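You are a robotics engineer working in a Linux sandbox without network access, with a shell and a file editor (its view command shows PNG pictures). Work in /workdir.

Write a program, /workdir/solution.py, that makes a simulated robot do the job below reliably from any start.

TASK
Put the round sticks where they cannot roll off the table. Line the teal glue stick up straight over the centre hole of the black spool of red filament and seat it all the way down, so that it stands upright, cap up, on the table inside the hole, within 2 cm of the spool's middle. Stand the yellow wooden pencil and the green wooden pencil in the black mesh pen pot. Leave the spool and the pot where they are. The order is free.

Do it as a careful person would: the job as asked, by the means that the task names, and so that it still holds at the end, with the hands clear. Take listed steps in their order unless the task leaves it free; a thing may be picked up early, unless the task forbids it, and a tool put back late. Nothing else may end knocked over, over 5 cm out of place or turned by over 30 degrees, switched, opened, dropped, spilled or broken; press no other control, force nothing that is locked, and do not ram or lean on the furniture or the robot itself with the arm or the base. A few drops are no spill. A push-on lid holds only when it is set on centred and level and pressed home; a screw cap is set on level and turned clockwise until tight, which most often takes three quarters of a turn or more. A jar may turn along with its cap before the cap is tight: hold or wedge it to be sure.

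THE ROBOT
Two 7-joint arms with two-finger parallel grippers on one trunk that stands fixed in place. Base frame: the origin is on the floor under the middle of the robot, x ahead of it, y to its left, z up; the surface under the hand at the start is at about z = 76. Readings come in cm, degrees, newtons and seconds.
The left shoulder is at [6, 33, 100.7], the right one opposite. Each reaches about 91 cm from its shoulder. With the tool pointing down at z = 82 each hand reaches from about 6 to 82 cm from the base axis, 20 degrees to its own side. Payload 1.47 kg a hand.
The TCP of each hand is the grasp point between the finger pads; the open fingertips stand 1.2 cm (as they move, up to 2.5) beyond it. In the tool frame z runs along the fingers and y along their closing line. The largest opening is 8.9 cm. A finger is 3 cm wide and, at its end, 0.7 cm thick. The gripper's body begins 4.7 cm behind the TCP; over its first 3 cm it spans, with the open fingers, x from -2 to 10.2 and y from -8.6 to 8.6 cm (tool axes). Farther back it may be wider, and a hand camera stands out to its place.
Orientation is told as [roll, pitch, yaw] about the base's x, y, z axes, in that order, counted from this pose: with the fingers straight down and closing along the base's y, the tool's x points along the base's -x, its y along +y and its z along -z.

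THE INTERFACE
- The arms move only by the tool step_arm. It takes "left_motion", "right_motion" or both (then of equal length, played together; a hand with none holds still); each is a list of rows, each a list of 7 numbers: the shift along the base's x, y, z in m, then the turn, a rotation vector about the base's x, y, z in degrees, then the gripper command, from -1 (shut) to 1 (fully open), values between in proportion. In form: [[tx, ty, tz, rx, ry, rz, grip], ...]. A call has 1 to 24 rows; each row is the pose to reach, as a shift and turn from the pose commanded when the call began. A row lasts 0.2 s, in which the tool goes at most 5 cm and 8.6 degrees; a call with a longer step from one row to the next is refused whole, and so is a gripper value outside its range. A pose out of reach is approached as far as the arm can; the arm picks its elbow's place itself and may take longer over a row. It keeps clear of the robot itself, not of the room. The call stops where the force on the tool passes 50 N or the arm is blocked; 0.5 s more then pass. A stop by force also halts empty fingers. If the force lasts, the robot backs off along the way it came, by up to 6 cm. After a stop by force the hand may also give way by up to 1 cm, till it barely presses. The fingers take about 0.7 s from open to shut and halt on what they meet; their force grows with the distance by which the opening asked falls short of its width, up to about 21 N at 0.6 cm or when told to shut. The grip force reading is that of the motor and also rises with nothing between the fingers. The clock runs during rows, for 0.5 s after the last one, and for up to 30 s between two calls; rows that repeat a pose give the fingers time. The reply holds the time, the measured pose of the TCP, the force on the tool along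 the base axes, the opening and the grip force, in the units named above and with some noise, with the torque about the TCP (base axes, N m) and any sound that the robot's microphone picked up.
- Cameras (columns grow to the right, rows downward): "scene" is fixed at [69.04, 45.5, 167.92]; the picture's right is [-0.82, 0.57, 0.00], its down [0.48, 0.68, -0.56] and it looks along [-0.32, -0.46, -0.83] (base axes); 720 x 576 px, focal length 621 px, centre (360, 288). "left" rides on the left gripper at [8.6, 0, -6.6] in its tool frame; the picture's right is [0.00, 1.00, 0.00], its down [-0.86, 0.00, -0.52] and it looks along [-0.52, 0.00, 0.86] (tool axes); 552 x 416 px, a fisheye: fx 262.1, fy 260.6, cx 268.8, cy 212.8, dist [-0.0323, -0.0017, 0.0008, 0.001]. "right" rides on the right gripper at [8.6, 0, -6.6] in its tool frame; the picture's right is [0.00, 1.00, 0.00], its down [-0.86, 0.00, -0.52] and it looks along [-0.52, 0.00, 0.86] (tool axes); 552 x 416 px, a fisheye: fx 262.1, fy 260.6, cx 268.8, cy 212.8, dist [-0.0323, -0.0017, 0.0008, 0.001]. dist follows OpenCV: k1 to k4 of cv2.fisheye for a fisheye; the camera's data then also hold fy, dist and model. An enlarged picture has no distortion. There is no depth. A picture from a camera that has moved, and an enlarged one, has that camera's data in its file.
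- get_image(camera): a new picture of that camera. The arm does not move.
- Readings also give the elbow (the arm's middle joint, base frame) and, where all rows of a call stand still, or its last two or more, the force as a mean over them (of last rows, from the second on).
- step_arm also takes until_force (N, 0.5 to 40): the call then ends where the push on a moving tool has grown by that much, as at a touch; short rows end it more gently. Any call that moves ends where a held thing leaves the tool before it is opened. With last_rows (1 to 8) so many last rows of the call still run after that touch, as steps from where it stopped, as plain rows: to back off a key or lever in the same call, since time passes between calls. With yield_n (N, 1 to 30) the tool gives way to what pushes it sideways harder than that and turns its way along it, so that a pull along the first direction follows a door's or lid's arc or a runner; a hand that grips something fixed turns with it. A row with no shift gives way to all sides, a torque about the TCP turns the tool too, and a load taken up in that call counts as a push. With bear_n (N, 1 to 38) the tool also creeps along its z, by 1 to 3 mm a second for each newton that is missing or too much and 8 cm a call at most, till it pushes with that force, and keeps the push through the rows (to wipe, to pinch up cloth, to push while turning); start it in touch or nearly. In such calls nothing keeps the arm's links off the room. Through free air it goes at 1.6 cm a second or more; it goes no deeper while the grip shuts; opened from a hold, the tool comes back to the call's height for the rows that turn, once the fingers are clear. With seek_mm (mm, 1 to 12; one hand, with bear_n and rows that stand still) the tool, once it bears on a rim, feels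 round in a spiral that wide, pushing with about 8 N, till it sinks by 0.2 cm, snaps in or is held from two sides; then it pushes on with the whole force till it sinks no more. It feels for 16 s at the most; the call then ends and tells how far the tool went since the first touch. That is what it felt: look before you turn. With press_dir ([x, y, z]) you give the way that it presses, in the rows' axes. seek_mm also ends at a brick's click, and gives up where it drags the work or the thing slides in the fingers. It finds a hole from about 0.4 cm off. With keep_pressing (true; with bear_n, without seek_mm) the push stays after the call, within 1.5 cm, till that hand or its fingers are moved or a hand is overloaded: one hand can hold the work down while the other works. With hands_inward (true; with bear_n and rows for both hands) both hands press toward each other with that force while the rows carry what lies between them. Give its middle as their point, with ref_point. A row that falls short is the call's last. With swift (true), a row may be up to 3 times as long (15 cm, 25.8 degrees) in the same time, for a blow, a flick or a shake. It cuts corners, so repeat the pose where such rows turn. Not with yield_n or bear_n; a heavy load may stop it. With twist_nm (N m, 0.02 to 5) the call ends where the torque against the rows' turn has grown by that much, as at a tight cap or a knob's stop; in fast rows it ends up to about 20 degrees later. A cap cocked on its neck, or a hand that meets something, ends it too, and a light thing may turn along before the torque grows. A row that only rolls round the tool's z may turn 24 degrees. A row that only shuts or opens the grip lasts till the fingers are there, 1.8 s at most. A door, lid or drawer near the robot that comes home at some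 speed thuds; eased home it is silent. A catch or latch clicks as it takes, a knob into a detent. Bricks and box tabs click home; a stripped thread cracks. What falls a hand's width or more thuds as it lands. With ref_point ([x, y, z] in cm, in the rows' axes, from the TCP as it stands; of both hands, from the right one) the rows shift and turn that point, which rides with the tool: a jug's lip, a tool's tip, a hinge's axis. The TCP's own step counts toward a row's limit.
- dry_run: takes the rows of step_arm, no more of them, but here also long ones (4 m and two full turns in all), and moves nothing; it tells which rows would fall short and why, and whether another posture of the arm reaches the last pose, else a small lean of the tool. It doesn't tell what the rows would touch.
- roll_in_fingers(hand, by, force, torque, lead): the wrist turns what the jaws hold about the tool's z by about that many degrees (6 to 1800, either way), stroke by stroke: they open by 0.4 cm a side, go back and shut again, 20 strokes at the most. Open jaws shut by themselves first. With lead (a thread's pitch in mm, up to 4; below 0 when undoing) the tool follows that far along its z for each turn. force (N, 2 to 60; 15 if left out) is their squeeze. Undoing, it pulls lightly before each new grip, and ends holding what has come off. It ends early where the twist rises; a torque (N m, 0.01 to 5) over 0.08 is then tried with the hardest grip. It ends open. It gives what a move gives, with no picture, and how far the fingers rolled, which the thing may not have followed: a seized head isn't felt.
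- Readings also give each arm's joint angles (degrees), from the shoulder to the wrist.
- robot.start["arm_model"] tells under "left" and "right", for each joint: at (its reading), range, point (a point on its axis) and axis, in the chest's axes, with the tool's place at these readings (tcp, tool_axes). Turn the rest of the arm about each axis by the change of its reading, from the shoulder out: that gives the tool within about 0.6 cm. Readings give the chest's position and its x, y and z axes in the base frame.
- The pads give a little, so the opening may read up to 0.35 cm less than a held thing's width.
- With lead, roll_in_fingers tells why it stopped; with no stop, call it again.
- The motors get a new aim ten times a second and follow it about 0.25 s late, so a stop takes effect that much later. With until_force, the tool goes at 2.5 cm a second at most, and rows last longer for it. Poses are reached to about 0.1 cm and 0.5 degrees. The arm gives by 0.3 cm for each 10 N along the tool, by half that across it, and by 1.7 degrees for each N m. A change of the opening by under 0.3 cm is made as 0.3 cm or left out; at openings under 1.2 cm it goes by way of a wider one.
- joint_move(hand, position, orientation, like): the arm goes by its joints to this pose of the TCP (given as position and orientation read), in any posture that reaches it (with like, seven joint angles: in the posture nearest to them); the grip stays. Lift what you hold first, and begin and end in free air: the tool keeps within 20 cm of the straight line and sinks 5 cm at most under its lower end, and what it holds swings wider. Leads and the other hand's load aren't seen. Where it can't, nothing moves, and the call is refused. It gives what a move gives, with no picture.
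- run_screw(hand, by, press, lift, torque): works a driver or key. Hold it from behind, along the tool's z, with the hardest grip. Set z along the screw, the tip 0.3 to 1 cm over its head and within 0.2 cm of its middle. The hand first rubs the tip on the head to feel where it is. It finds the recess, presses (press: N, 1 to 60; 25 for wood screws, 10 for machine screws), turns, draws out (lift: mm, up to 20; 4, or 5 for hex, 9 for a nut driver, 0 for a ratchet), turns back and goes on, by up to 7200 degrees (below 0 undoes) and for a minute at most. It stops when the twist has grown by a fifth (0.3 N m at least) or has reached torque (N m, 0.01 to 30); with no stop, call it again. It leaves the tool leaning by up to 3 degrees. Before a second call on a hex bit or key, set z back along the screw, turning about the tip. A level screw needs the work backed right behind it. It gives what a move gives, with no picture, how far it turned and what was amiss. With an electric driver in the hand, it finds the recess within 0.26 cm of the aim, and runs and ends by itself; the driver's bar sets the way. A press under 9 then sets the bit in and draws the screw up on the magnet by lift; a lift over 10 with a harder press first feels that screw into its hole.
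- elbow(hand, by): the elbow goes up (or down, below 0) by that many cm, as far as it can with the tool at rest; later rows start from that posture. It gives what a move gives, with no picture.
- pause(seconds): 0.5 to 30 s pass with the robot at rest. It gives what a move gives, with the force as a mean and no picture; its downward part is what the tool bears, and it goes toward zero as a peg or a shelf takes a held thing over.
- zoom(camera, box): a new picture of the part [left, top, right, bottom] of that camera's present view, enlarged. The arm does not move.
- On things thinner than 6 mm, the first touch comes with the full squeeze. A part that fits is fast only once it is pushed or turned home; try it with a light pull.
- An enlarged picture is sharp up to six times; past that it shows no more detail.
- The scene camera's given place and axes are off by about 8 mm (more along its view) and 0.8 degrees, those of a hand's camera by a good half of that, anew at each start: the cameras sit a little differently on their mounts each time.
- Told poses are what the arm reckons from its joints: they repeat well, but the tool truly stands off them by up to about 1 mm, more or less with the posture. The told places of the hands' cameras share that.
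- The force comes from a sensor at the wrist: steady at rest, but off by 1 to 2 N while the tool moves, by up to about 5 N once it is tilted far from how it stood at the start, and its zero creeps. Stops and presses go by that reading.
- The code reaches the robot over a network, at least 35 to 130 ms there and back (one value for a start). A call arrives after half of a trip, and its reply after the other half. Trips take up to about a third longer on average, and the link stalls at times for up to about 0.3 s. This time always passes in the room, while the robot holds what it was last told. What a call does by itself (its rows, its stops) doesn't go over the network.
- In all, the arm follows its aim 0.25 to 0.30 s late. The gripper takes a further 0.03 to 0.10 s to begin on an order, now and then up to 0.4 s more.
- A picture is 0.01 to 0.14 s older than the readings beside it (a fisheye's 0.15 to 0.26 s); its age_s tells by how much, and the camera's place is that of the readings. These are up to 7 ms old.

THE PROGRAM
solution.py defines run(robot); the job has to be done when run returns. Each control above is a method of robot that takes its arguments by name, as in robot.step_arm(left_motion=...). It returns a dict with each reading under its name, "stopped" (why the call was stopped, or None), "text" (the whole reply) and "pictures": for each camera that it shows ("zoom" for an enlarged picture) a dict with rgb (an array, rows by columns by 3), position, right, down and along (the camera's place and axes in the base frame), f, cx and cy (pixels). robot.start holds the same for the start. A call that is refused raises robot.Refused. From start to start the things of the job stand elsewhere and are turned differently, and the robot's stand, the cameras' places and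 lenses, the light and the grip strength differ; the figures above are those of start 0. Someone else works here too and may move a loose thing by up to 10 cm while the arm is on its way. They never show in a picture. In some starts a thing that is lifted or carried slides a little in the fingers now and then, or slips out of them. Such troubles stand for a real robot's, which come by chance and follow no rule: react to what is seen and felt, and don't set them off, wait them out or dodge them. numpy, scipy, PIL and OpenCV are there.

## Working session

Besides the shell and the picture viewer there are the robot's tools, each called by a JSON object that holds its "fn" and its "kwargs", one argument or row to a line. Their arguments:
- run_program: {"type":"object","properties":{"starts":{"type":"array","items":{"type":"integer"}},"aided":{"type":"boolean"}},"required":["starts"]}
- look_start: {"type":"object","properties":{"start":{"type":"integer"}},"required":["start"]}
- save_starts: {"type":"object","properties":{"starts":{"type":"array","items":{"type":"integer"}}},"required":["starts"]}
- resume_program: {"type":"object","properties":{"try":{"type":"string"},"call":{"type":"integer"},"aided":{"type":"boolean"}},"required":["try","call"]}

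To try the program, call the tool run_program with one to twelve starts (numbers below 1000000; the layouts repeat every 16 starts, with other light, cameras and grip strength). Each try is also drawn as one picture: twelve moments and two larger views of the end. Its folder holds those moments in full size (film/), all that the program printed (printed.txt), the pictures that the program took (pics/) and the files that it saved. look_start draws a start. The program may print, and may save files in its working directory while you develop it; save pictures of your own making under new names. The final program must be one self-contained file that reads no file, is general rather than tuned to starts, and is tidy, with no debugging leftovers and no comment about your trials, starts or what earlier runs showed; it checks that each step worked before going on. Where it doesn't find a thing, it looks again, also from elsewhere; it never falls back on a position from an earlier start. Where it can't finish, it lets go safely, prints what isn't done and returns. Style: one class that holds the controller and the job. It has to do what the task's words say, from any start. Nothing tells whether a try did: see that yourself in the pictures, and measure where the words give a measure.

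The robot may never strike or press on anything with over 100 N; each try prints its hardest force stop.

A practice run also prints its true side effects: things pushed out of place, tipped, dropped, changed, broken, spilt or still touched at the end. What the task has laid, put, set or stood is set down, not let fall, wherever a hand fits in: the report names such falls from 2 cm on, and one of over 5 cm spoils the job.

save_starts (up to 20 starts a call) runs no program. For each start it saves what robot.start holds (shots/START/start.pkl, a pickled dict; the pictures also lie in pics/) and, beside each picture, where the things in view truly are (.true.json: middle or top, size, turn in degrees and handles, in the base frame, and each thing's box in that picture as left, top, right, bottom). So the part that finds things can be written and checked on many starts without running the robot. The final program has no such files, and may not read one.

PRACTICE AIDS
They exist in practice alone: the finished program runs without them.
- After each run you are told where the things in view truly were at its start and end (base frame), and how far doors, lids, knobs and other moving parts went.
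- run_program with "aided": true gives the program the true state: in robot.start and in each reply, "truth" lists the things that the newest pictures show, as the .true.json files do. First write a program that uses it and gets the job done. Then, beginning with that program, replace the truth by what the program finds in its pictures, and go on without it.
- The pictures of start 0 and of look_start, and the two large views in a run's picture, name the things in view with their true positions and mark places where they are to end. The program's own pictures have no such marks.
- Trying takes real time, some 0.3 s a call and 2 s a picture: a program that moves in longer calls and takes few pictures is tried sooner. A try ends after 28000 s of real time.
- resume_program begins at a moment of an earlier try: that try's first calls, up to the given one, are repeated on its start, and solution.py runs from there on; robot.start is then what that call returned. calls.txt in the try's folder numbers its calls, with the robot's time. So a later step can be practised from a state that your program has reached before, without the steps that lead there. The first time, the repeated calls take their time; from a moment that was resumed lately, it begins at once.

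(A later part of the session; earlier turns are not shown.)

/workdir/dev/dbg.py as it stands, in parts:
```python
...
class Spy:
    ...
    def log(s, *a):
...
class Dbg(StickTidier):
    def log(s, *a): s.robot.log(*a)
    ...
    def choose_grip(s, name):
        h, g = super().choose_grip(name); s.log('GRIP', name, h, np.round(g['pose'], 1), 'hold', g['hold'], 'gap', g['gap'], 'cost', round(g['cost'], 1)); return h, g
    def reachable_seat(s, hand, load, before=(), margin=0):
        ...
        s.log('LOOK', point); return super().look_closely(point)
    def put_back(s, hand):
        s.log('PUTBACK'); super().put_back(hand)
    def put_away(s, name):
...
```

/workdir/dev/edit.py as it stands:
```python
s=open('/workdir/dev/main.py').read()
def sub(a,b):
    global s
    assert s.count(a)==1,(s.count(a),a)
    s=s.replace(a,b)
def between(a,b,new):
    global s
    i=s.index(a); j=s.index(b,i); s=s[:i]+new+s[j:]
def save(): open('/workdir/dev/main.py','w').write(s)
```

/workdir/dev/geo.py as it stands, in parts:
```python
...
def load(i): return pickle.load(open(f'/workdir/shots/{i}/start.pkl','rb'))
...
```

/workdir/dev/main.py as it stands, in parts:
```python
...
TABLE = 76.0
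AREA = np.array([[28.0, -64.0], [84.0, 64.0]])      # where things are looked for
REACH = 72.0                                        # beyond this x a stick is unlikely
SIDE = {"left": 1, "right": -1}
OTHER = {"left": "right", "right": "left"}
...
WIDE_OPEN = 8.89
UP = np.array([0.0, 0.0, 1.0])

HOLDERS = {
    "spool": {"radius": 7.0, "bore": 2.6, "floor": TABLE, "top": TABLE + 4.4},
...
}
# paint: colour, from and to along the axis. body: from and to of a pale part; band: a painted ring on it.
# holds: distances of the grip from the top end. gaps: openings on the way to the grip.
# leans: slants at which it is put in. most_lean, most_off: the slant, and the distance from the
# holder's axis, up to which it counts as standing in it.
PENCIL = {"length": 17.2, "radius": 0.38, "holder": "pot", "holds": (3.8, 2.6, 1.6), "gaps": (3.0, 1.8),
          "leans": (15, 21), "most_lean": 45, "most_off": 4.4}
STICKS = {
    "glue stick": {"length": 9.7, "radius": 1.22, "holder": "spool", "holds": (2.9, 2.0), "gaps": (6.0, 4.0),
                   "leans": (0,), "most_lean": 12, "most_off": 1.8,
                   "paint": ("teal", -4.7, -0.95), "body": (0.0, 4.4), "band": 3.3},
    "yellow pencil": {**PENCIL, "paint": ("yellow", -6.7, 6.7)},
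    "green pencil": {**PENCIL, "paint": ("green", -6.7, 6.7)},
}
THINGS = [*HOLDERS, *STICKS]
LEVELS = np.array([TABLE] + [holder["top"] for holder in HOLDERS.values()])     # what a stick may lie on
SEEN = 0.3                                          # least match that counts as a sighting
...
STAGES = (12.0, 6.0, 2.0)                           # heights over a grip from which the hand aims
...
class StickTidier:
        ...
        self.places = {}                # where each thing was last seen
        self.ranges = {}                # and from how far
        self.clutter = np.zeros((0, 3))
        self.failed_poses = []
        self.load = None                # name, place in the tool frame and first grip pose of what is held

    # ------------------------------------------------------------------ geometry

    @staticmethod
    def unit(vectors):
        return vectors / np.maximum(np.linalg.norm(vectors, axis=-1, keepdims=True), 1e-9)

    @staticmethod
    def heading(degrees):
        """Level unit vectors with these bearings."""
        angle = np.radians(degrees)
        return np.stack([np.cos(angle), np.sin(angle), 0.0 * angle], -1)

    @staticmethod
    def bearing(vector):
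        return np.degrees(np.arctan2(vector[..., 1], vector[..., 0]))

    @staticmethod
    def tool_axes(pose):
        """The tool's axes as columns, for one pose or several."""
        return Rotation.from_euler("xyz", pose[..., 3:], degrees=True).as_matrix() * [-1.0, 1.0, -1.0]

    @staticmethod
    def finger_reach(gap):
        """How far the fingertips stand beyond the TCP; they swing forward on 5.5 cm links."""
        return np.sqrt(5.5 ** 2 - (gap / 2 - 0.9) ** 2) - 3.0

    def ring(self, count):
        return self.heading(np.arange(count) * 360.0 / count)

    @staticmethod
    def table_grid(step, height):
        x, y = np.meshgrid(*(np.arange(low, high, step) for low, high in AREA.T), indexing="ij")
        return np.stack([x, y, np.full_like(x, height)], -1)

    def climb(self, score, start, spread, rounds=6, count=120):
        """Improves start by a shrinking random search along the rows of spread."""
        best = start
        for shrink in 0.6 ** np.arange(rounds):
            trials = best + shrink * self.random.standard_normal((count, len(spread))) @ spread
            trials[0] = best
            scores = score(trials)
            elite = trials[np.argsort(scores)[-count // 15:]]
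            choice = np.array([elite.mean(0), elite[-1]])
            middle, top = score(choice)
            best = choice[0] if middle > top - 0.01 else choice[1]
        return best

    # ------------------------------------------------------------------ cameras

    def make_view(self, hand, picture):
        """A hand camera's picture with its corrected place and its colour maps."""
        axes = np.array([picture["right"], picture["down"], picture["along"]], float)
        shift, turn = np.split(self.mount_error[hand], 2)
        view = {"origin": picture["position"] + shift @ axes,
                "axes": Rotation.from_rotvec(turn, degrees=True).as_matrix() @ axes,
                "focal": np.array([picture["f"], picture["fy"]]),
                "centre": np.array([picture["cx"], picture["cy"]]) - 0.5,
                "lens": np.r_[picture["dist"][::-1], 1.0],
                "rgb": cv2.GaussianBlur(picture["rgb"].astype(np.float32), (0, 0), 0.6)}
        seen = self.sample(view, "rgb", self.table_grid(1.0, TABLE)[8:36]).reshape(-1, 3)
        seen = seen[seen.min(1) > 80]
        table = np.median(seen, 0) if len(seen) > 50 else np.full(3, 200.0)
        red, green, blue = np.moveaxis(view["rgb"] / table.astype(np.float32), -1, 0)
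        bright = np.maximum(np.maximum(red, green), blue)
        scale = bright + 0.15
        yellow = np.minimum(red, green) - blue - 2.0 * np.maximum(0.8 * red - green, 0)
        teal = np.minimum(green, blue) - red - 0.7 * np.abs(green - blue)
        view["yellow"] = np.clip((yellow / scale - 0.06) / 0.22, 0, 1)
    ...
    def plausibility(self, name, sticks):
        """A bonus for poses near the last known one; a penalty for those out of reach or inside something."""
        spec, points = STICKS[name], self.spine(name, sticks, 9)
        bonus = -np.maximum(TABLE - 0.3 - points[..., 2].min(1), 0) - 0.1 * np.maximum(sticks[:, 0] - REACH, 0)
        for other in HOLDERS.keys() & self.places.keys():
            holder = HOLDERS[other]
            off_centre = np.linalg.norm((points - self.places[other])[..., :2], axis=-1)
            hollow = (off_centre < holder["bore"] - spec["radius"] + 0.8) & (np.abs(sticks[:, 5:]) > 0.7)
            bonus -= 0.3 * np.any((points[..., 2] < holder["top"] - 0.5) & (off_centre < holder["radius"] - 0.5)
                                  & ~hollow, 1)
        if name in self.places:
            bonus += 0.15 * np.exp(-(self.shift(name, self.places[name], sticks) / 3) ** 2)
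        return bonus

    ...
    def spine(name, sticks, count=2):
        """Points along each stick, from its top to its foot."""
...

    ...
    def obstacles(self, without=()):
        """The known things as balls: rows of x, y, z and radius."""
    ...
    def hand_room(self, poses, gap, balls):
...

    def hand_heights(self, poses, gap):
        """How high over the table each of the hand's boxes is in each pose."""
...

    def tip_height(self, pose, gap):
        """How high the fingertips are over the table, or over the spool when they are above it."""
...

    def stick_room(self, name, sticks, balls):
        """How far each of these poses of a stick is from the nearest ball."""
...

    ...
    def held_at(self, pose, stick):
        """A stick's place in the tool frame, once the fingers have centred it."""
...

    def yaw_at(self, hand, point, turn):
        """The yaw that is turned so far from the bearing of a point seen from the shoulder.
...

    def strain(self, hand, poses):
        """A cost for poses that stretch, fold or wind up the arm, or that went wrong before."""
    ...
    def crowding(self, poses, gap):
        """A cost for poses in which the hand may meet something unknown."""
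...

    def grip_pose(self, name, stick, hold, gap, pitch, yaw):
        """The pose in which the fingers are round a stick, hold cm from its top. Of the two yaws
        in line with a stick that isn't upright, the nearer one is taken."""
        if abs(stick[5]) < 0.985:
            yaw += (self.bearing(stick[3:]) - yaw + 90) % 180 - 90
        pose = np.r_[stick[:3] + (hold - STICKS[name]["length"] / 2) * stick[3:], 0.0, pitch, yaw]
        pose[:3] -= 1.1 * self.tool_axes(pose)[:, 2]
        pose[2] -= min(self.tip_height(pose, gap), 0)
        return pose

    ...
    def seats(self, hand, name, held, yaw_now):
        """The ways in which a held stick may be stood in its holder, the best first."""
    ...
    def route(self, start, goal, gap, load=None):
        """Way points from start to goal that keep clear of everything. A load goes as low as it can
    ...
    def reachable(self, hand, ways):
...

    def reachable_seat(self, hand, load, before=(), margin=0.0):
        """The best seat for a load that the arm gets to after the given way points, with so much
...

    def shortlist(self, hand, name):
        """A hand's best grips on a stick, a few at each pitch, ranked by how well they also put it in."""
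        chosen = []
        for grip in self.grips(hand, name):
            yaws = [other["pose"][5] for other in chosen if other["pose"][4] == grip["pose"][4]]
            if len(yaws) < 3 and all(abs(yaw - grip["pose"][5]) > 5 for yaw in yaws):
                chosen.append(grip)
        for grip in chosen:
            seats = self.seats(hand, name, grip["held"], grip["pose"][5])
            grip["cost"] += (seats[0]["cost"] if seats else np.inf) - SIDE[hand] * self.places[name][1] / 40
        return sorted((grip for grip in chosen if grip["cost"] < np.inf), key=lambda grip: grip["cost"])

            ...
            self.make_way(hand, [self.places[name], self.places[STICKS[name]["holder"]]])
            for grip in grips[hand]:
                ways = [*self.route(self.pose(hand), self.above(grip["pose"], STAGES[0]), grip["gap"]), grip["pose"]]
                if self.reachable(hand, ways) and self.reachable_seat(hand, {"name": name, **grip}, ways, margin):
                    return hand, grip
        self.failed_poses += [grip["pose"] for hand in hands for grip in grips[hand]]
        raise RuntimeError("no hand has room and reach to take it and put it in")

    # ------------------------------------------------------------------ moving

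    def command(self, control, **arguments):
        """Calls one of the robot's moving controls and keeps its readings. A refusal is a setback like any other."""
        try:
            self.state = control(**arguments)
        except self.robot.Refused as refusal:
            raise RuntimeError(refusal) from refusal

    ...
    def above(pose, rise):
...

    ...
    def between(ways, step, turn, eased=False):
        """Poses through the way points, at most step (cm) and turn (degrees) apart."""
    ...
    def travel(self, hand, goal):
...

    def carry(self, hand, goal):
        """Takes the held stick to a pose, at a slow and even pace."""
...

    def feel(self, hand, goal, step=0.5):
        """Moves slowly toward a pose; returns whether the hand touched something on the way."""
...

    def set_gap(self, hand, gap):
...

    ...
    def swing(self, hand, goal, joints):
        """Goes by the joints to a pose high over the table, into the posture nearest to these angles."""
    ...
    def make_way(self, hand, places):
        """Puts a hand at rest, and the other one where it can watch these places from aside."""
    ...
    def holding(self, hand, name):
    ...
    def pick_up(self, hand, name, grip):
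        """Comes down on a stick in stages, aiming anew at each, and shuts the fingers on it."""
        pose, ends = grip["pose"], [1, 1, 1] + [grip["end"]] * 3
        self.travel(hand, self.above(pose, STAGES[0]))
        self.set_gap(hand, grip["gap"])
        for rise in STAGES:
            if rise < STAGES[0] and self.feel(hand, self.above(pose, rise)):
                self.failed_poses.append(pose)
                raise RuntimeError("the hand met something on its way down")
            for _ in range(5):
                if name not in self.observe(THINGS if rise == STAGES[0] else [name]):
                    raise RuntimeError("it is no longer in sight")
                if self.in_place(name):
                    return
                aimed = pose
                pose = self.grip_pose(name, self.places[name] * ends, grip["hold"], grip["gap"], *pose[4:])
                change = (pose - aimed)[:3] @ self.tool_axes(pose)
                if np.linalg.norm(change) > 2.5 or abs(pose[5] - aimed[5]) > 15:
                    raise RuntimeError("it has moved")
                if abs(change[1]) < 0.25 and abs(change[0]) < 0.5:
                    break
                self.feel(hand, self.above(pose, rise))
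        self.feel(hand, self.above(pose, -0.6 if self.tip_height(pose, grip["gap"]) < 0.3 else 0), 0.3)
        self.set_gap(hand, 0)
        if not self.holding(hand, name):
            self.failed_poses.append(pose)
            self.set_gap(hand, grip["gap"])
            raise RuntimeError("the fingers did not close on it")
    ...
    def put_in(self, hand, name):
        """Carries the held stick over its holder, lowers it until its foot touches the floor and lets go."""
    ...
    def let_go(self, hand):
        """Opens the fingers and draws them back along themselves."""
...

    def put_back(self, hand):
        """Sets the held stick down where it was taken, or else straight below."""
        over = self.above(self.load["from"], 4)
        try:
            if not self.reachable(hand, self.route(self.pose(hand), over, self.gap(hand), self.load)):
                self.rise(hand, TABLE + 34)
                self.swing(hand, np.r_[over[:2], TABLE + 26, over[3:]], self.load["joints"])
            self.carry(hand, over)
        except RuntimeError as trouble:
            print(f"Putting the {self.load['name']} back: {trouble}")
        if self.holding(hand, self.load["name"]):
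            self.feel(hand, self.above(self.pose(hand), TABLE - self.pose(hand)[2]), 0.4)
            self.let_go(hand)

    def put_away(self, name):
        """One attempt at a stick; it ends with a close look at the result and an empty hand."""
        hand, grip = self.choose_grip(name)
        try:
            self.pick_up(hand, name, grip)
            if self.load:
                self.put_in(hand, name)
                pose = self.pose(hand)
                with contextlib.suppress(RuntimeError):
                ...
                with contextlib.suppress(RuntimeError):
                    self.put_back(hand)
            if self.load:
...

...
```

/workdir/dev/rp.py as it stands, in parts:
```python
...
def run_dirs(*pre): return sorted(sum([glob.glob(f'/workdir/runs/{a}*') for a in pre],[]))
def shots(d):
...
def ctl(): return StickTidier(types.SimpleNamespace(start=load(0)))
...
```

```bash
cd /workdir/dev; cat > e_tmp.py <<'E'
from edit import *
sub('''REACH = 72.0                                        # beyond this x a stick is unlikely
''','''FREE_STRIP = 45.0                                   # x of the strip between the table's edge and its clutter
FAR = 70.0                                          # x beyond which tall things may be in the hand's way
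''')
between('''# paint: colour, from''','''THINGS = ''','''# paint: colour, from and to along the axis. body: from and to of a pale part; band: a painted ring on it.
# farthest: x beyond which it is unlikely. holds: distances of the grip from the top end.
# gaps: openings on the way to the grip. rolls: sideways tilts of the hand at which it can be taken lying.
# leans: slants at which it is put in. most_lean, most_off: the slant, and the distance from the
# holder's axis, up to which it counts as standing in it.
PENCIL = {"length": 17.2, "radius": 0.38, "holder": "pot", "farthest": 72.0, "holds": (3.8, 2.6, 1.6),
          "gaps": (3.0, 1.8), "rolls": (0,), "leans": (15, 21), "most_lean": 45, "most_off": 4.4}
STICKS = {
    "glue stick": {"length": 9.7, "radius": 1.22, "holder": "spool", "farthest": 79.0, "holds": (2.9, 2.0),
                   "gaps": (6.0, 3.6), "rolls": (0, -18, 18), "leans": (0,), "most_lean": 12, "most_off": 1.8,
                   "paint": ("teal", -4.7, -0.95), "body": (0.0, 4.4), "band": 3.3},
    "yellow pencil": {**PENCIL, "paint": ("yellow", -6.7, 6.7)},
    "green pencil": {**PENCIL, "paint": ("green", -6.7, 6.7)},
}
''')
sub('''        bonus = -np.maximum(TABLE - 0.3 - points[..., 2].min(1), 0) - 0.1 * np.maximum(sticks[:, 0] - REACH, 0)
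''','''        bonus = -np.maximum(TABLE - 0.3 - points[..., 2].min(1), 0)
        bonus -= 0.1 * np.maximum(sticks[:, 0] - spec["farthest"], 0)
''')
between('''    def grip_pose(self''','''    @staticmethod
    def slant(''','''    def grip_pose(self, name, stick, hold, gap, roll, pitch, yaw):
        """The pose in which the fingers are round a stick, hold cm from its top. Of the two yaws at which
        they close squarely on a stick that isn't upright, the nearer one is taken."""
        if abs(stick[5]) < UPRIGHT:
            skew = np.degrees(np.arctan(np.tan(np.radians(roll)) * np.sin(np.radians(pitch))))
            yaw += (self.bearing(stick[3:]) + skew - yaw + 90) % 180 - 90
        pose = np.r_[stick[:3] + (hold - STICKS[name]["length"] / 2) * stick[3:], roll, pitch, yaw]
        pose[:3] -= 1.1 * self.tool_axes(pose)[:, 2]
        pose[2] -= min(self.tip_height(pose, gap), 0)
        return pose

    def grips(self, hand, name, anywhere=False):
        """The ways in which a hand may take a stick, the best first: near its top and so that it can be
        stood up, or else anywhere along it."""
        spec, stick = STICKS[name], self.places[name]
        ends = (1, -1) if "pencil" in name and not anywhere else (1,)
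        holds = spec["length"] * (0.5 + np.array([0, -0.2, 0.2, -0.4, 0.4])) if anywhere else spec["holds"]
        rolls = spec["rolls"] if abs(stick[5]) < 0.2 else (0,)
        turns = (60, 180, 300) if abs(stick[5]) < UPRIGHT else range(30, 331, 30)
        balls, found = self.obstacles(without=[name]), []
        for gap in spec["gaps"]:
            options = []
            for end, hold, roll, pitch, turn in itertools.product(ends, holds, rolls, (0, -20, 20, 45), turns):
                turned = stick * [1, 1, 1, end, end, end]
                pose = self.grip_pose(name, turned, hold, gap, roll, pitch, self.yaw_at(hand, stick[:3], turn))
                held = self.held_at(pose, turned)
                if (anywhere or -50 < self.slant(held) - spec["leans"][0] < 79) and not (roll and gap > 4):
                    options.append({"end": end, "hold": hold, "gap": gap, "pose": pose, "held": held})
            if not options:
                continue
            poses = np.array([option["pose"] for option in options])
            room = np.min([self.hand_room(poses + np.r_[rise * UP, 0, 0, 0], gap, balls) for rise in (0, 3, 7)], 0)
            room = np.minimum(room, self.hand_heights(poses, gap)[:, 2:].min(1))
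            costs = (self.strain(hand, poses) + self.crowding(poses, gap) + 1.5 * np.maximum(2.5 - room, 0)
                     + np.abs(poses[:, 3:]) @ [1 / 6, 1 / 8, 1 / 600])
            for option, cost, clear in zip(options, costs, room > 0.0):
                if clear:
                    cost += 0.9 * abs(holds[0] - option["hold"]) + 0.5 * (spec["gaps"][0] - gap)
                    found.append({**option, "cost": cost - SIDE[hand] * stick[1] / 40})
        return sorted(found, key=lambda option: option["cost"])

''')
between('''    def shortlist(self''','''    # ------------------------------------------------------------------ moving''','''    @staticmethod
    def varied(grips):
        """The first of these grips at each tilt of the hand, with up to three different yaws."""
        chosen = []
        for grip in grips:
            yaws = [other["pose"][5] for other in chosen if np.all(other["pose"][3:5] == grip["pose"][3:5])]
            if len(yaws) < 3 and all(abs(yaw - grip["pose"][5]) > 5 for yaw in yaws):
                chosen.append(grip)
        return chosen

    def approach(self, hand, name, grip):
        """The way points to a grip, or None if the arm doesn't get there. The other hand makes way."""
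        self.make_way(hand, [self.places[name], self.places[STICKS[name]["holder"]]])
        ways = [*self.route(self.pose(hand), self.above(grip["pose"], STAGES[0]), grip["gap"]), grip["pose"]]
        return ways if self.reachable(hand, ways) else None

    def grip_to_put_in(self, name):
        """A hand and a grip with which a stick can be both taken and put in, or None."""
        grips = {hand: [] for hand in SIDE}
        for hand in SIDE:
            for grip in self.varied(self.grips(hand, name)):
                for seat in self.seats(hand, name, grip["held"], grip["pose"][5])[:1]:
                    grips[hand].append({**grip, "cost": grip["cost"] + seat["cost"]})
            grips[hand].sort(key=lambda grip: grip["cost"])
        hands = sorted((hand for hand in SIDE if grips[hand]), key=lambda hand: grips[hand][0]["cost"])
        for margin, hand in itertools.product((1.5, 0.0), hands):
            for grip in grips[hand]:
                ways = self.approach(hand, name, grip)
                if ways and self.reachable_seat(hand, {"name": name, **grip}, ways, margin):
                    return hand, grip
        self.failed_poses += [grip["pose"] for hand in hands for grip in grips[hand]]
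        return None

    def grip_to_move(self, name):
        """A hand and a grip with which a stick can be taken to a place with more room, or None."""
        stick = self.places[name]
        spots = np.array([np.r_[FREE_STRIP, y, TABLE + 2, stick[3:]] for y in range(-45, 46, 3)])
        room = self.stick_room(name, spots, self.obstacles(without=[name]))
        shift = (spots - stick)[np.argmin(np.abs(spots[:, 1] - stick[1]) + 10 * np.maximum(7 - room, 0))]
        if np.linalg.norm(shift[:2]) < 4:
            return None
        options = [(hand, grip) for hand in SIDE for grip in self.varied(self.grips(hand, name, anywhere=True))]
        for hand, grip in sorted(options, key=lambda option: option[1]["cost"])[:24]:
            ways, aside = self.approach(hand, name, grip), grip["pose"] + shift
            if ways and self.reachable(hand, [*ways, *self.route(ways[-1], aside, grip["gap"], {"name": name, **grip})]):
                return hand, {**grip, "aside": aside}
        return None

    def choose_grip(self, name):
        """A hand and a grip for a stick. One that can't be put in from where it is, or that has given
        trouble there, is to be moved first."""
        setbacks = sum(np.linalg.norm((pose - self.places[name])[:3]) < 10 for pose in self.failed_poses)
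        for choose in (self.grip_to_put_in, self.grip_to_move)[::1 if setbacks < 2 else -1]:
            if choice := choose(name):
                return choice
        raise RuntimeError("no hand has room and reach to take it")

''')
sub('''UP = np.array([0.0, 0.0, 1.0])
''','''UP = np.array([0.0, 0.0, 1.0])
UPRIGHT = np.cos(np.radians(10))
''')
sub('''        pose, ends = grip["pose"], [1, 1, 1] + [grip["end"]] * 3
        self.travel(hand, self.above(pose, STAGES[0]))
        self.set_gap(hand, grip["gap"])
        for rise in STAGES:
            if rise < STAGES[0] and self.feel(hand, self.above(pose, rise)):
''','''        pose, ends, axis = grip["pose"], [1, 1, 1] + [grip["end"]] * 3, self.places[name][3:]
        self.travel(hand, self.above(np.r_[min(pose[0], FAR), pose[1:]], STAGES[0]))
        self.set_gap(hand, grip["gap"])
        for rise in STAGES:
            if (rise < STAGES[0] or pose[0] > FAR) and self.feel(hand, self.above(pose, rise)):
''')
sub('''grip["gap"], *pose[4:])''','''grip["gap"], *pose[3:])''')
sub('''                if np.linalg.norm(change) > 2.5 or abs(pose[5] - aimed[5]) > 15:
                    raise RuntimeError("it has moved")
''','''                if np.linalg.norm(change) > 2.5 or abs(pose[5] - aimed[5]) > 15 or axis @ self.places[name][3:] < 0.7:
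                    raise RuntimeError("it is not where it was seen before")
''')
between('''    def put_back(self, hand):''','''    def put_away(self''','''    def set_down(self, hand, pose):
        """Sets the held stick down under a pose, or else straight below the hand."""
        over = self.above(pose, 3)
        try:
            if not self.reachable(hand, self.route(self.pose(hand), over, self.gap(hand), self.load)):
                self.rise(hand, TABLE + 34)
                self.swing(hand, np.r_[over[:2], TABLE + 26, over[3:]], self.load["joints"])
            self.carry(hand, over)
        except RuntimeError as trouble:
            print(f"Setting the {self.load['name']} down: {trouble}")
        if self.holding(hand, self.load["name"]):
            self.feel(hand, self.above(self.pose(hand), TABLE - self.pose(hand)[2]), 0.4)
            self.let_go(hand)

''')
sub('''            if self.load:
                self.put_in(hand, name)
''','''            if self.load and "aside" in grip:
                self.set_down(hand, grip["aside"])
            elif self.load:
                self.put_in(hand, name)
''')
sub('''                    self.put_back(hand)''','''                    self.set_down(hand, self.load["from"])''')
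save()
E
python3 e_tmp.py; awk 'length>120' main.py
python3 - <<'E'
s=open('/workdir/dev/dbg.py').read()
s=s.replace("""    def put_back(s, hand):
        s.log('PUTBACK'); super().put_back(hand)""","""    def set_down(s, hand, pose):
        s.log('SETDOWN', np.round(pose, 1)); super().set_down(hand, pose)""")
s=s.replace("round(g['cost'], 1)); return h, g","round(g['cost'], 1), 'ASIDE' if 'aside' in g else ''); return h, g")
open('/workdir/dev/dbg.py','w').write(s)
E
sed -n 80,120p dbg.py; cat build.sh
cat > v_tmp.py <<'E'
from rp import *
G='glue stick'
for r,st in (('024_start1',[71.58,21.9,77.22,-.39,.92,0]),('024_start5',[60.74,-3.85,77.22,.99,.17,0]),('024_start6',[70.23,-1.1,77.22,1,-.04,0]),('024_start7',[69.8,27.23,77.22,1,.01,0])):
    c=ctl(); S=shots(run_dirs(r)[0]); c.places=dict(S[-1]['places']); c.places[G]=np.array(st)
    print(r,c.places['spool'],c.places['pot'],'room',c.stick_room(G,np.array([st]),c.obstacles([G])))
    for h in SIDE:
      for a in (0,1):
        t=time.time(); g=c.varied(c.grips(h,G,a)); print(' ',h,a,len(g),f'{time.time()-t:.1f}s',*[f"{x['pose'][3:].round()} h{x['hold']:.1f} g{x['gap']} c{x['cost']:.1f};" for x in g[:3]])
E
python3 v_tmp.py
```

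```text
            if ways and self.reachable(hand, [*ways, *self.route(ways[-1], aside, grip["gap"], {"name": name, **grip})]):
        s.robot.shots.append(dict(hand=hand, t=s.robot.t, truth=s.robot.last, pose=s.pose(hand), gap=s.gap(hand), load=s.load and dict(s.load), places=dict(s.places), ranges=dict(s.ranges), mount=s.mount_error[hand]))
        return p
def run(robot):
    spy = Spy(robot); c = Dbg(spy)
    try: c.do_job()
    except Exception:
        spy.log(traceback.format_exc()); print('CRASH', traceback.format_exc()[-400:])
    spy.log('END', [c.in_place(n) for n in STICKS], time.process_time())
    pickle.dump(spy.shots, open('shots.pkl', 'wb'))
#!/bin/bash
cd /workdir/dev
if [ "$1" = final ]; then cp main.py ../solution.py; else cat main.py dbg.py $1 > ../solution.py; fi
python3 -m py_compile ../solution.py && rm -rf ../__pycache__
024_start1 [62.08 15.12 76.  ] [36.52 -6.55 76.  ] room [3.23]
  left 0 5 0.0s [  0. -20. 113.] h2.9 g3.6 c11.4; [-18. -20. 119.] h2.9 g3.6 c12.6; [ 18. -20. 107.] h2.9 g3.6 c17.1;
  left 1 23 0.1s [  0.   0. 113.] h4.8 g3.6 c5.4; [  0.   0. 293.] h4.8 g3.6 c5.7; [  0.  20. 113.] h4.8 g3.6 c6.8;
  right 0 5 0.0s [   0.  -20. -247.] h2.9 g3.6 c18.4; [ -18.  -20. -241.] h2.9 g3.6 c18.5; [  0.  45. -67.] h2.9 g3.6 c21.6;
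  right 1 23 0.1s [  0.   0. -67.] h4.8 g3.6 c17.0; [   0.    0. -247.] h4.8 g3.6 c17.3; [  0.  20. -67.] h4.8 g3.6 c18.3;
024_start5 [54.23  5.37 76.  ] [ 51.78 -27.54  76.  ] room [2.11]
  left 0 0 0.0s
  left 1 22 0.1s [ 0.  0. 10.] h4.8 g3.6 c6.4; [  0.   0. 190.] h4.8 g3.6 c6.7; [  0. -20.  10.] h6.8 g3.6 c9.0;
  right 0 0 0.0s
  right 1 33 0.1s [   0.    0. -170.] h4.8 g3.6 c5.8; [ 0.  0. 10.] h4.8 g3.6 c6.1; [ -18.    0. -170.] h4.8 g3.6 c7.7;
024_start6 [64.38  8.39 76.  ] [ 60.81 -20.43  76.  ] room [1.54]
  left 0 0 0.0s
  left 1 31 0.1s [  0.  20. 178.] h6.8 g3.6 c10.0; [  0.   0. 178.] h4.8 g3.6 c10.2; [ 0.  0. -2.] h4.8 g3.6 c10.2;
  right 0 0 0.0s
  right 1 30 0.1s [ 0.  0. -2.] h4.8 g3.6 c9.5; [   0.    0. -182.] h4.8 g3.6 c9.6; [   0.   20. -182.] h6.8 g3.6 c9.8;
024_start7 [64.05 18.81 76.  ] [44.37  0.08 76.  ] room [0.62]
  left 0 0 0.0s
  left 1 32 0.1s [  0.   0. 181.] h8.7 g6.0 c6.6; [0. 0. 1.] h8.7 g6.0 c7.3; [  0.   0. 361.] h8.7 g6.0 c8.3;
  right 0 0 0.0s
  right 1 22 0.1s [  0. -20.   1.] h1.0 g6.0 c19.1; [   0.   20. -179.] h1.0 g6.0 c19.4; [0. 0. 1.] h8.7 g6.0 c20.1;
```

```bash
cd /workdir/dev; cat > e_tmp.py <<'E'
from edit import *
sub('''            ways, aside = self.approach(hand, name, grip), grip["pose"] + shift
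            if ways and self.reachable(hand, [*ways, *self.route(ways[-1], aside, grip["gap"], {"name": name, **grip})]):
                return hand, {**grip, "aside": aside}
''','''            ways, aside = self.approach(hand, name, grip), grip["pose"] + shift
            onward = self.route(grip["pose"], aside, grip["gap"], {"name": name, **grip})
            if ways and self.reachable(hand, ways + onward):
                return hand, {**grip, "aside": aside}
''')
sub('''                if (anywhere or -50 < self.slant(held) - spec["leans"][0] < 79) and not (roll and gap > 4):
''','''                fits = self.spine(name, held)[:, 2].min() > -4.2 and not (roll and gap > 4)
                if fits and (anywhere or -50 < self.slant(held) - spec["leans"][0] < 79):
''')
save()
E
python3 e_tmp.py; awk 'length>120' main.py; ./build.sh
```

```text
(no output)
```

{"fn": "resume_program", "kwargs": {
  "try": "025_start106",
  "call": 176,
  "aided": true
}}

```text
start 106: the program ran to its end; ended at 587 s after 187 calls; force stops 0; side effects: glue stick was dropped, not set down; glue stick was let fall 11 cm into its place; picture: runs/026_start106/film.png
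truly, at the start (base frame, cm): glue stick middle [49.1, 35.4, 80.8], turned -48.0 degrees; table near end top [55.0, -2.0, 76.0], turned -90.0 degrees; pencil middle [42.3, 8.3, 76.4], turned 71.0 degrees; pen pot middle [68.3, 1.8, 80.9], turned 43.0 degrees; pencil middle [55.0, -36.9, 76.4], turned -132.0 degrees; filament spool middle [54.2, 12.5, 78.2], turned -90.0 degrees
truly, at the end (base frame, cm): glue stick middle [55.0, 12.6, 80.8], turned 43.0 degrees; table near end top [55.0, -2.0, 76.0], turned -90.0 degrees; pencil middle [68.3, 0.1, 83.5], turned 112.0 degrees; pen pot middle [68.3, 1.8, 80.9], turned 43.0 degrees; pencil middle [70.4, 1.9, 84.0], turned -4.0 degrees; filament spool middle [54.2, 12.4, 78.2], turned -90.0 degrees
truly, parts that move: parts scale tare button slides from 0 (shut) to 2 (open) mm: -0 at the start, -0 to -0 on the way, -0 at the end; servo tester switch turns from -12 (shut) to 12 (open) degrees: -12 at the start, -12 to -12 on the way, -12 at the end; servo tester knob turns from -80 (shut) to 80 (open) degrees: -0 at the start, -0 to -0 on the way, -0 at the end; print key slides from 0 (shut) to 2 (open) mm: -0 at the start, -0 to -0 on the way, -0 at the end; bed carriage slides from 0 (shut) to 130 (open) mm: 0 at the start, 0 to 0 on the way, 0 at the end; printer stop key slides from 0 (shut) to 2 (open) mm: -0 at the start, -0 to -0 on the way, -0 at the end; front right charger contact slides from 0 (shut) to 3 (open) mm: -0 at the start, -0 to -0 on the way, -0 at the end; front left charger contact slides from 0 (shut) to 3 (open) mm: -0 at the start, -0 to -0 on the way, -0 at the end
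The green pencil: stopped in row 6 (right hand): the held thing left the tool; the commanded pose is now the measured one
```

```bash
cd /workdir/dev; grep -v " dry " ../runs/026_start106/log.txt | cut -c1-250 | tail -32
```

```text
[38 432]  touch z89.27 goal 88.18 F [2.0, -0.9, 5.2] J [19, 36, -6, 102, 111, 56, -138]
[40 432]   obs pot= .04/.48
[42 438]   obs spo= .38/.30 | pot[68.3 1.6] r37 .58/.36 e[-0. -0.23] | glu= .67/.88 | yel[68.3 0.1 83.7 -0.8] r29 .82/.63 e[0.04 -0.02 0.19] dz14.6/14.6 MOVED3.7 IN | gre[54.7 -37.4 76.4 0. ] r50 .86/.85 e[a-0.56 l-0.06 z-0.02 y0.2]
[44 448]   obs spo= .43/.30 | pot= .26/.35 | glu= .95/.88 | yel= .44/.63 | gre[54.6 -37.4 76.4 0. ] r50 .46/.87 e[a-0.62 l-0.02 z-0.02 y0.3]
[44 448] GRIP green pencil right [  51.4  -41.    78.5    0.     0.  -311.7] hold 3.8 gap 3.0 cost 4.0 
[46 471]   obs spo= .43/.10 | pot= .26/.00 | glu= .94/.00 | yel= .43/.00 | gre[54.6 -37.4 76.4 0. ] r24 .45/.53 e[a-0.66 l-0.05 z-0.02 y-0.1]
[48 476]   obs gre[54.7 -37.3 76.4 0. ] r19 .46/.65 e[a-0.53 l-0.02 z-0.02 y0.4]
[50 480]   obs gre[54.8 -37.3 76.4 0. ] r17 .44/.61 e[a-0.42 l-0.14 z-0.02 y1.6]
[50 482]  touch z78.50 goal 77.87 F [-0.3, 0.7, 0.5] J [-10, 16, 0, 130, 0, 34, 120]
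[50 484]  shut 0.72
[52 484]   obs spo= .43/.00 | pot= .28/.00 | glu= .92/.00 | yel= .42/.00
[52 484]  held [-5.21  2.25] slant 89.0 was [-4.81  2.16] 90.0 z80 e[a-0.04 l0.09 z-0.08 y0.4] 
[52 484]  seat (array([  69.2,    2.8,   90.3,    0. ,   74. , -171. ]), 4.1)
[52 489] STOP stopped in row 6 (right hand): the held thing left the tool; the commanded pose is now the measured one
[52 508] TROUBLE green pencil stopped in row 6 (right hand): the held thing left the tool; the commanded pose is now the measured one
[54 508]   obs spo= .43/.27 | pot= .27/.33 | glu= .94/.85 | yel= .42/.62 | gre[54.9 -35.3 76.4 0. ] r50 .52/.88 e[a-0.60 l-0.02 z-0.02 y0.4] MOVED8.3
[54 508] GRIP green pencil right [  52.2  -39.3   78.5    0.     0.  -304.6] hold 3.8 gap 3.0 cost 4.1 
[56 531]   obs spo= .42/.11 | pot= .26/.03 | glu= .93/.00 | yel= .43/.24 | gre[54.9 -35.3 76.4 0. ] r24 .52/.96 e[a-0.56 l-0.04 z-0.02 y0.5]
[58 536]   obs gre[54.9 -35.2 76.4 0. ] r19 .48/.98 e[a-0.45 l0.01 z-0.02 y0.7]
[60 538]   obs gre[55. -35.1 76.4 0. ] r17 .47/.96 e[a-0.37 l-0.04 z-0.02 y0.6]
[60 541]  touch z78.51 goal 77.87 F [-0.4, 0.7, 0.8] J [-7, 17, -1, 129, 1, 34, 116]
[60 542]  shut 0.72
[62 543]   obs spo= .43/0.00 | pot= .29/.00 | glu= .95/.00 | yel= .42/.00
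[62 543]  held [-5.02  2.15] slant 89.8 was [-4.82  2.15] 89.8 z80 e[a-0.26 l0.01 z-0.01 y-0.3] 
[62 543]  seat (array([  69.2,    2.8,   90.1,    0. ,   74.8, -171. ]), 4.3)
[64 552]   obs spo= .44/.00 | pot= .26/.03 | glu= .90/.00 | yel= .42/.00
[64 552]  held [-5.02  2.15] slant 89.8 was [-5.02  2.15] 89.8 z107 e[0.07 0.03 0.21] dz16.8/16.9 
[64 563]  touch z90.43 goal 88.37 F [0.5, -0.4, -0.1] J [28, 35, 7, 100, -137, 39, 147]
[66 563]   obs pot UNSEEN
[68 570]   obs spo= .45/.42 | pot[68.4 1.7] r35 .21/.57 e[0.05 -0.07] | glu[55.4 12.1 80.9 -1. ] r34 .87/.33 e[0.39 -0.5 0.05] dz9.7/9.7 IN | yel[68.4 0. 83.5 -0.8] r28 .32/.73 e[0.15 -0.09 0.04] dz14.3/14.6 IN | gre[70.3 2. 84. -0.9] r27 .30/.71 e[-
[70 581]   obs spo= .43/.30 | pot= .22/.32 | glu= .88/0.06 | yel= .32/.49 | gre= .34/.39
[70 587] END [np.True_, np.True_, np.True_] 59.318112461
```

View /workdir/runs/026_start106/film.png

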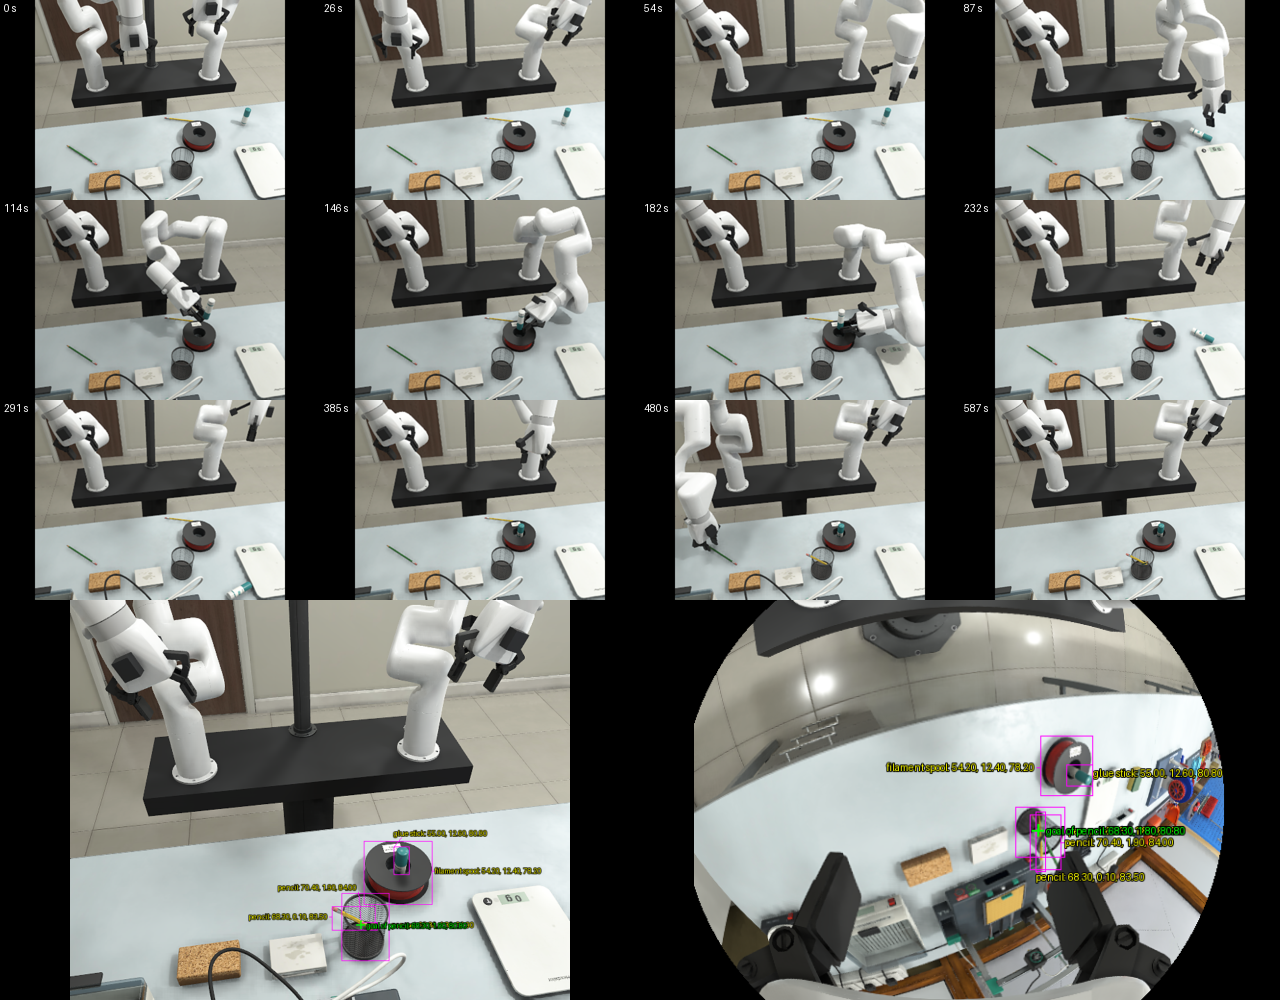

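```bash
cd /workdir/dev; grep -v " dry " ../runs/026_start106/log.txt | cut -c1-250 | head -26; cd ../runs/025_start106; python3 - <<'E'
import json,glob
for k in ('191','196','209'):
    print(k,json.load(open(f'pics/{k}_left.json'))['position'])
E
sed -n 163,177p calls.txt
```

```text
[3 296] cal left [ 0.2  -0.57 -0.76  0.23  0.13 -0.93]
[6 310] cal right [-0.06  0.04  0.73 -0.22 -0.11 -0.18]
[8 310]   obs spo[54.1 12.3] r55 .71/.41 e[-0.14 -0.11] | pot[68. 1.7] r67 .35/.51 e[-0.32 -0.14] | glu[79. 19.9 77.2 0. ] r69 .88/.78 e[-0.9 -0.27 -0.08] dz2.4/3.3 | yel[42.3 8.7 76.4 0. ] r51 .90/.72 e[a0.36 l0.08 z-0.02 y0.4] | gre[54.6 -37.4 76.4
[8 310] GRIP glue stick left [ 78.6  22.3  79.4  18.  -20.  265.8] hold 2.9 gap 3.6 cost 16.2 
[10 336]   obs spo[54.4 12.7] r36 .55/.46 e[0.17 0.28] | pot[68.3 1.8] r38 .31/.32 e[0. 0.04] | glu[80. 20.2 77.2 0. ] r22 .15/.72 e[0.14 -0.01 -0.08] dz2.4/3.3 MOVED2.3 | yel[42.4 9. 76.4 0. ] r60 .00/.81 e[a0.72 l0.11 z-0.02 y0.3] | gre[54.6 -37.3 
[12 340]   obs spo= .18/.50 | pot[68.3 1.8] r37 .52/.34 e[-0.02 0.01] | glu[79.9 20.2 77.2 0. ] r22 .13/.78 e[-0.03 -0.01 -0.08] dz2.4/3.3 | yel[42.4 9. 76.4 0. ] r60 .00/.80 e[a0.74 l0.09 z-0.02 y0.5] | gre[54.6 -37.3 76.4 0. ] r50 .30/.88 e[a-0.56 
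[14 345]   obs glu[79.9 20.4 77.2 0. ] r18 .96/.73 e[0.02 0.2 -0.08] dz2.4/3.3
[16 348]   obs glu[79.8 20.7 77.2 0. ] r15 .90/.41 e[-0.06 0.47 -0.08] dz2.4/3.3
[16 351]  touch z79.42 goal 78.84 F [0.1, 0.6, 1.5] J [22, 54, -23, 77, 53, 37, 77]
[16 352]  shut 2.43
[18 353]   obs spo= .01/.46 | pot= .00/.37 | yel[42.5 9. 76.4 0. ] r60 .00/.79 e[a0.74 l0.07 z-0.02 y0.4] | gre[54.6 -37.3 76.4 0. ] r50 0.00/.87 e[a-0.55 l0.02 z-0.02 y0.1]
[18 353]  held [-1.39  2.85] slant 69.1 was [-1.39  2.85] 69.1 z81 e[-0.18  0.53  0.1 ] dz2.4/2.8 
[18 353]  seat (array([ 52.3,  12. ,  83.2,   0. ,  69.1, 197.2]), 4.3)
[20 362]   obs spo[54.6 12.2] r26 .43/.25 e[0.4 -0.2] | pot[68.4 1.5] r33 .44/.21 e[0.15 -0.32] | yel[42.5 9. 76.4 0. ] r60 .00/.74 e[a0.75 l0.08 z-0.02 y0.6] | gre[54.6 -37.3 76.4 0. ] r50 .00/.88 e[a-0.55 l0.03 z-0.02 y0.1]
[20 362]  held [-1.58  2.93] slant 69.1 was [-1.39  2.85] 69.1 z90 e[-0.17 -0.24  0.66] dz9.7/9.9 
[20 362]  seat (array([ 52.5,  11.6,  83.4,   0. ,  69.1, 196.8]), 3.6)
[22 365]   obs spo[54.7 12.5] r26 .35/.23 e[0.55 0.05] | pot[68.8 1.6] r33 .56/.00 e[0.48 -0.25] | yel[42.5 9. 76.4 0. ] r60 .00/.74 e[a0.74 l0.09 z-0.02 y0.6] | gre[54.6 -37.3 76.4 0. ] r50 .00/.87 e[a-0.60 l0.03 z-0.02 y0.2]
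[22 365]  held [-1.58  2.93] slant 69.1 was [-1.58  2.93] 69.1 z90 e[-0.21 -0.3   0.69] dz9.7/9.8 
[22 370]  touch z84.12 goal 81.57 F [0.4, 0.2, 1.6] J [118, 77, -80, 144, -34, -8, 122]
[24 370]   obs spo[54.6 12.3] r20 .47/.17 e[0.41 -0.11]
[26 377]   obs spo= .54/.30 | pot= .62/.00 | glu[54.7 12.3 80.9 -1. ] r32 .80/.87 e[-0.25 -0.27 0.05] dz9.7/9.7 IN | yel[42.5 8.7 76.4 0. ] r38 .87/.61 e[a0.48 l-0.10 z-0.02 y0.3] | gre[54.8 -37.4 76.4 0. ] r50 .37/.72 e[a-0.56 l-0.19 z-0.02 y0.1]
[26 389] SHORT left hand out of reach, approached as far as the arm can: row 18 (row 18: joint 3, 7 at its end (1 is at the shoulder); short by 0.3 cm and 2.0 degrees)
[26 393] joint_move [50.5, -53.7, -35.9, 128.0, -9.6, 86.9, -148.2]
[28 393]   obs spo= .47/.33 | pot= .14/.00 | glu= .67/.88 | yel= .77/.67 | gre[54.6 -37.4 76.4 0. ] r50 0.31/.86 e[a-0.61 l-0.07 z-0.02 y0.1]
[28 393] GRIP yellow pencil left [41.   4.2 78.5  0.   0.  71.3] hold 3.8 gap 3.0 cost 1.3 
[30 401]   obs spo= .40/.25 | pot[68. 1.5] r38 .44/.50 e[-0.3 -0.26] | glu[54.9 12.4 80.9 -1. ] r29 .93/.88 e[-0.12 -0.19 0.05] dz9.7/9.7 IN | yel[42.5 8.8 76.4 0. ] r25 .92/.71 e[a0.52 l-0.01 z-0.02 y0.4] | gre[54.6 -37.3 76.4 0. ] r50 .00/.86 e[a-0
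191 [59.85, 34.77, 91.25]
196 [59.79, 34.88, 92.29]
209 [26.18, 31.26, 118.12]
163 250.7 s step_arm
164 251.9 s step_arm
165 252.7 s step_arm
166 252.7 s get_image
167 252.8 s get_image
168 254.2 s dry_run
169 258.7 s step_arm
170 259.9 s step_arm
171 261.1 s step_arm
172 262.0 s step_arm
173 266.7 s step_arm
174 271.3 s step_arm
175 275.4 s step_arm
176 280.1 s joint_move
177 280.2 s get_image
```

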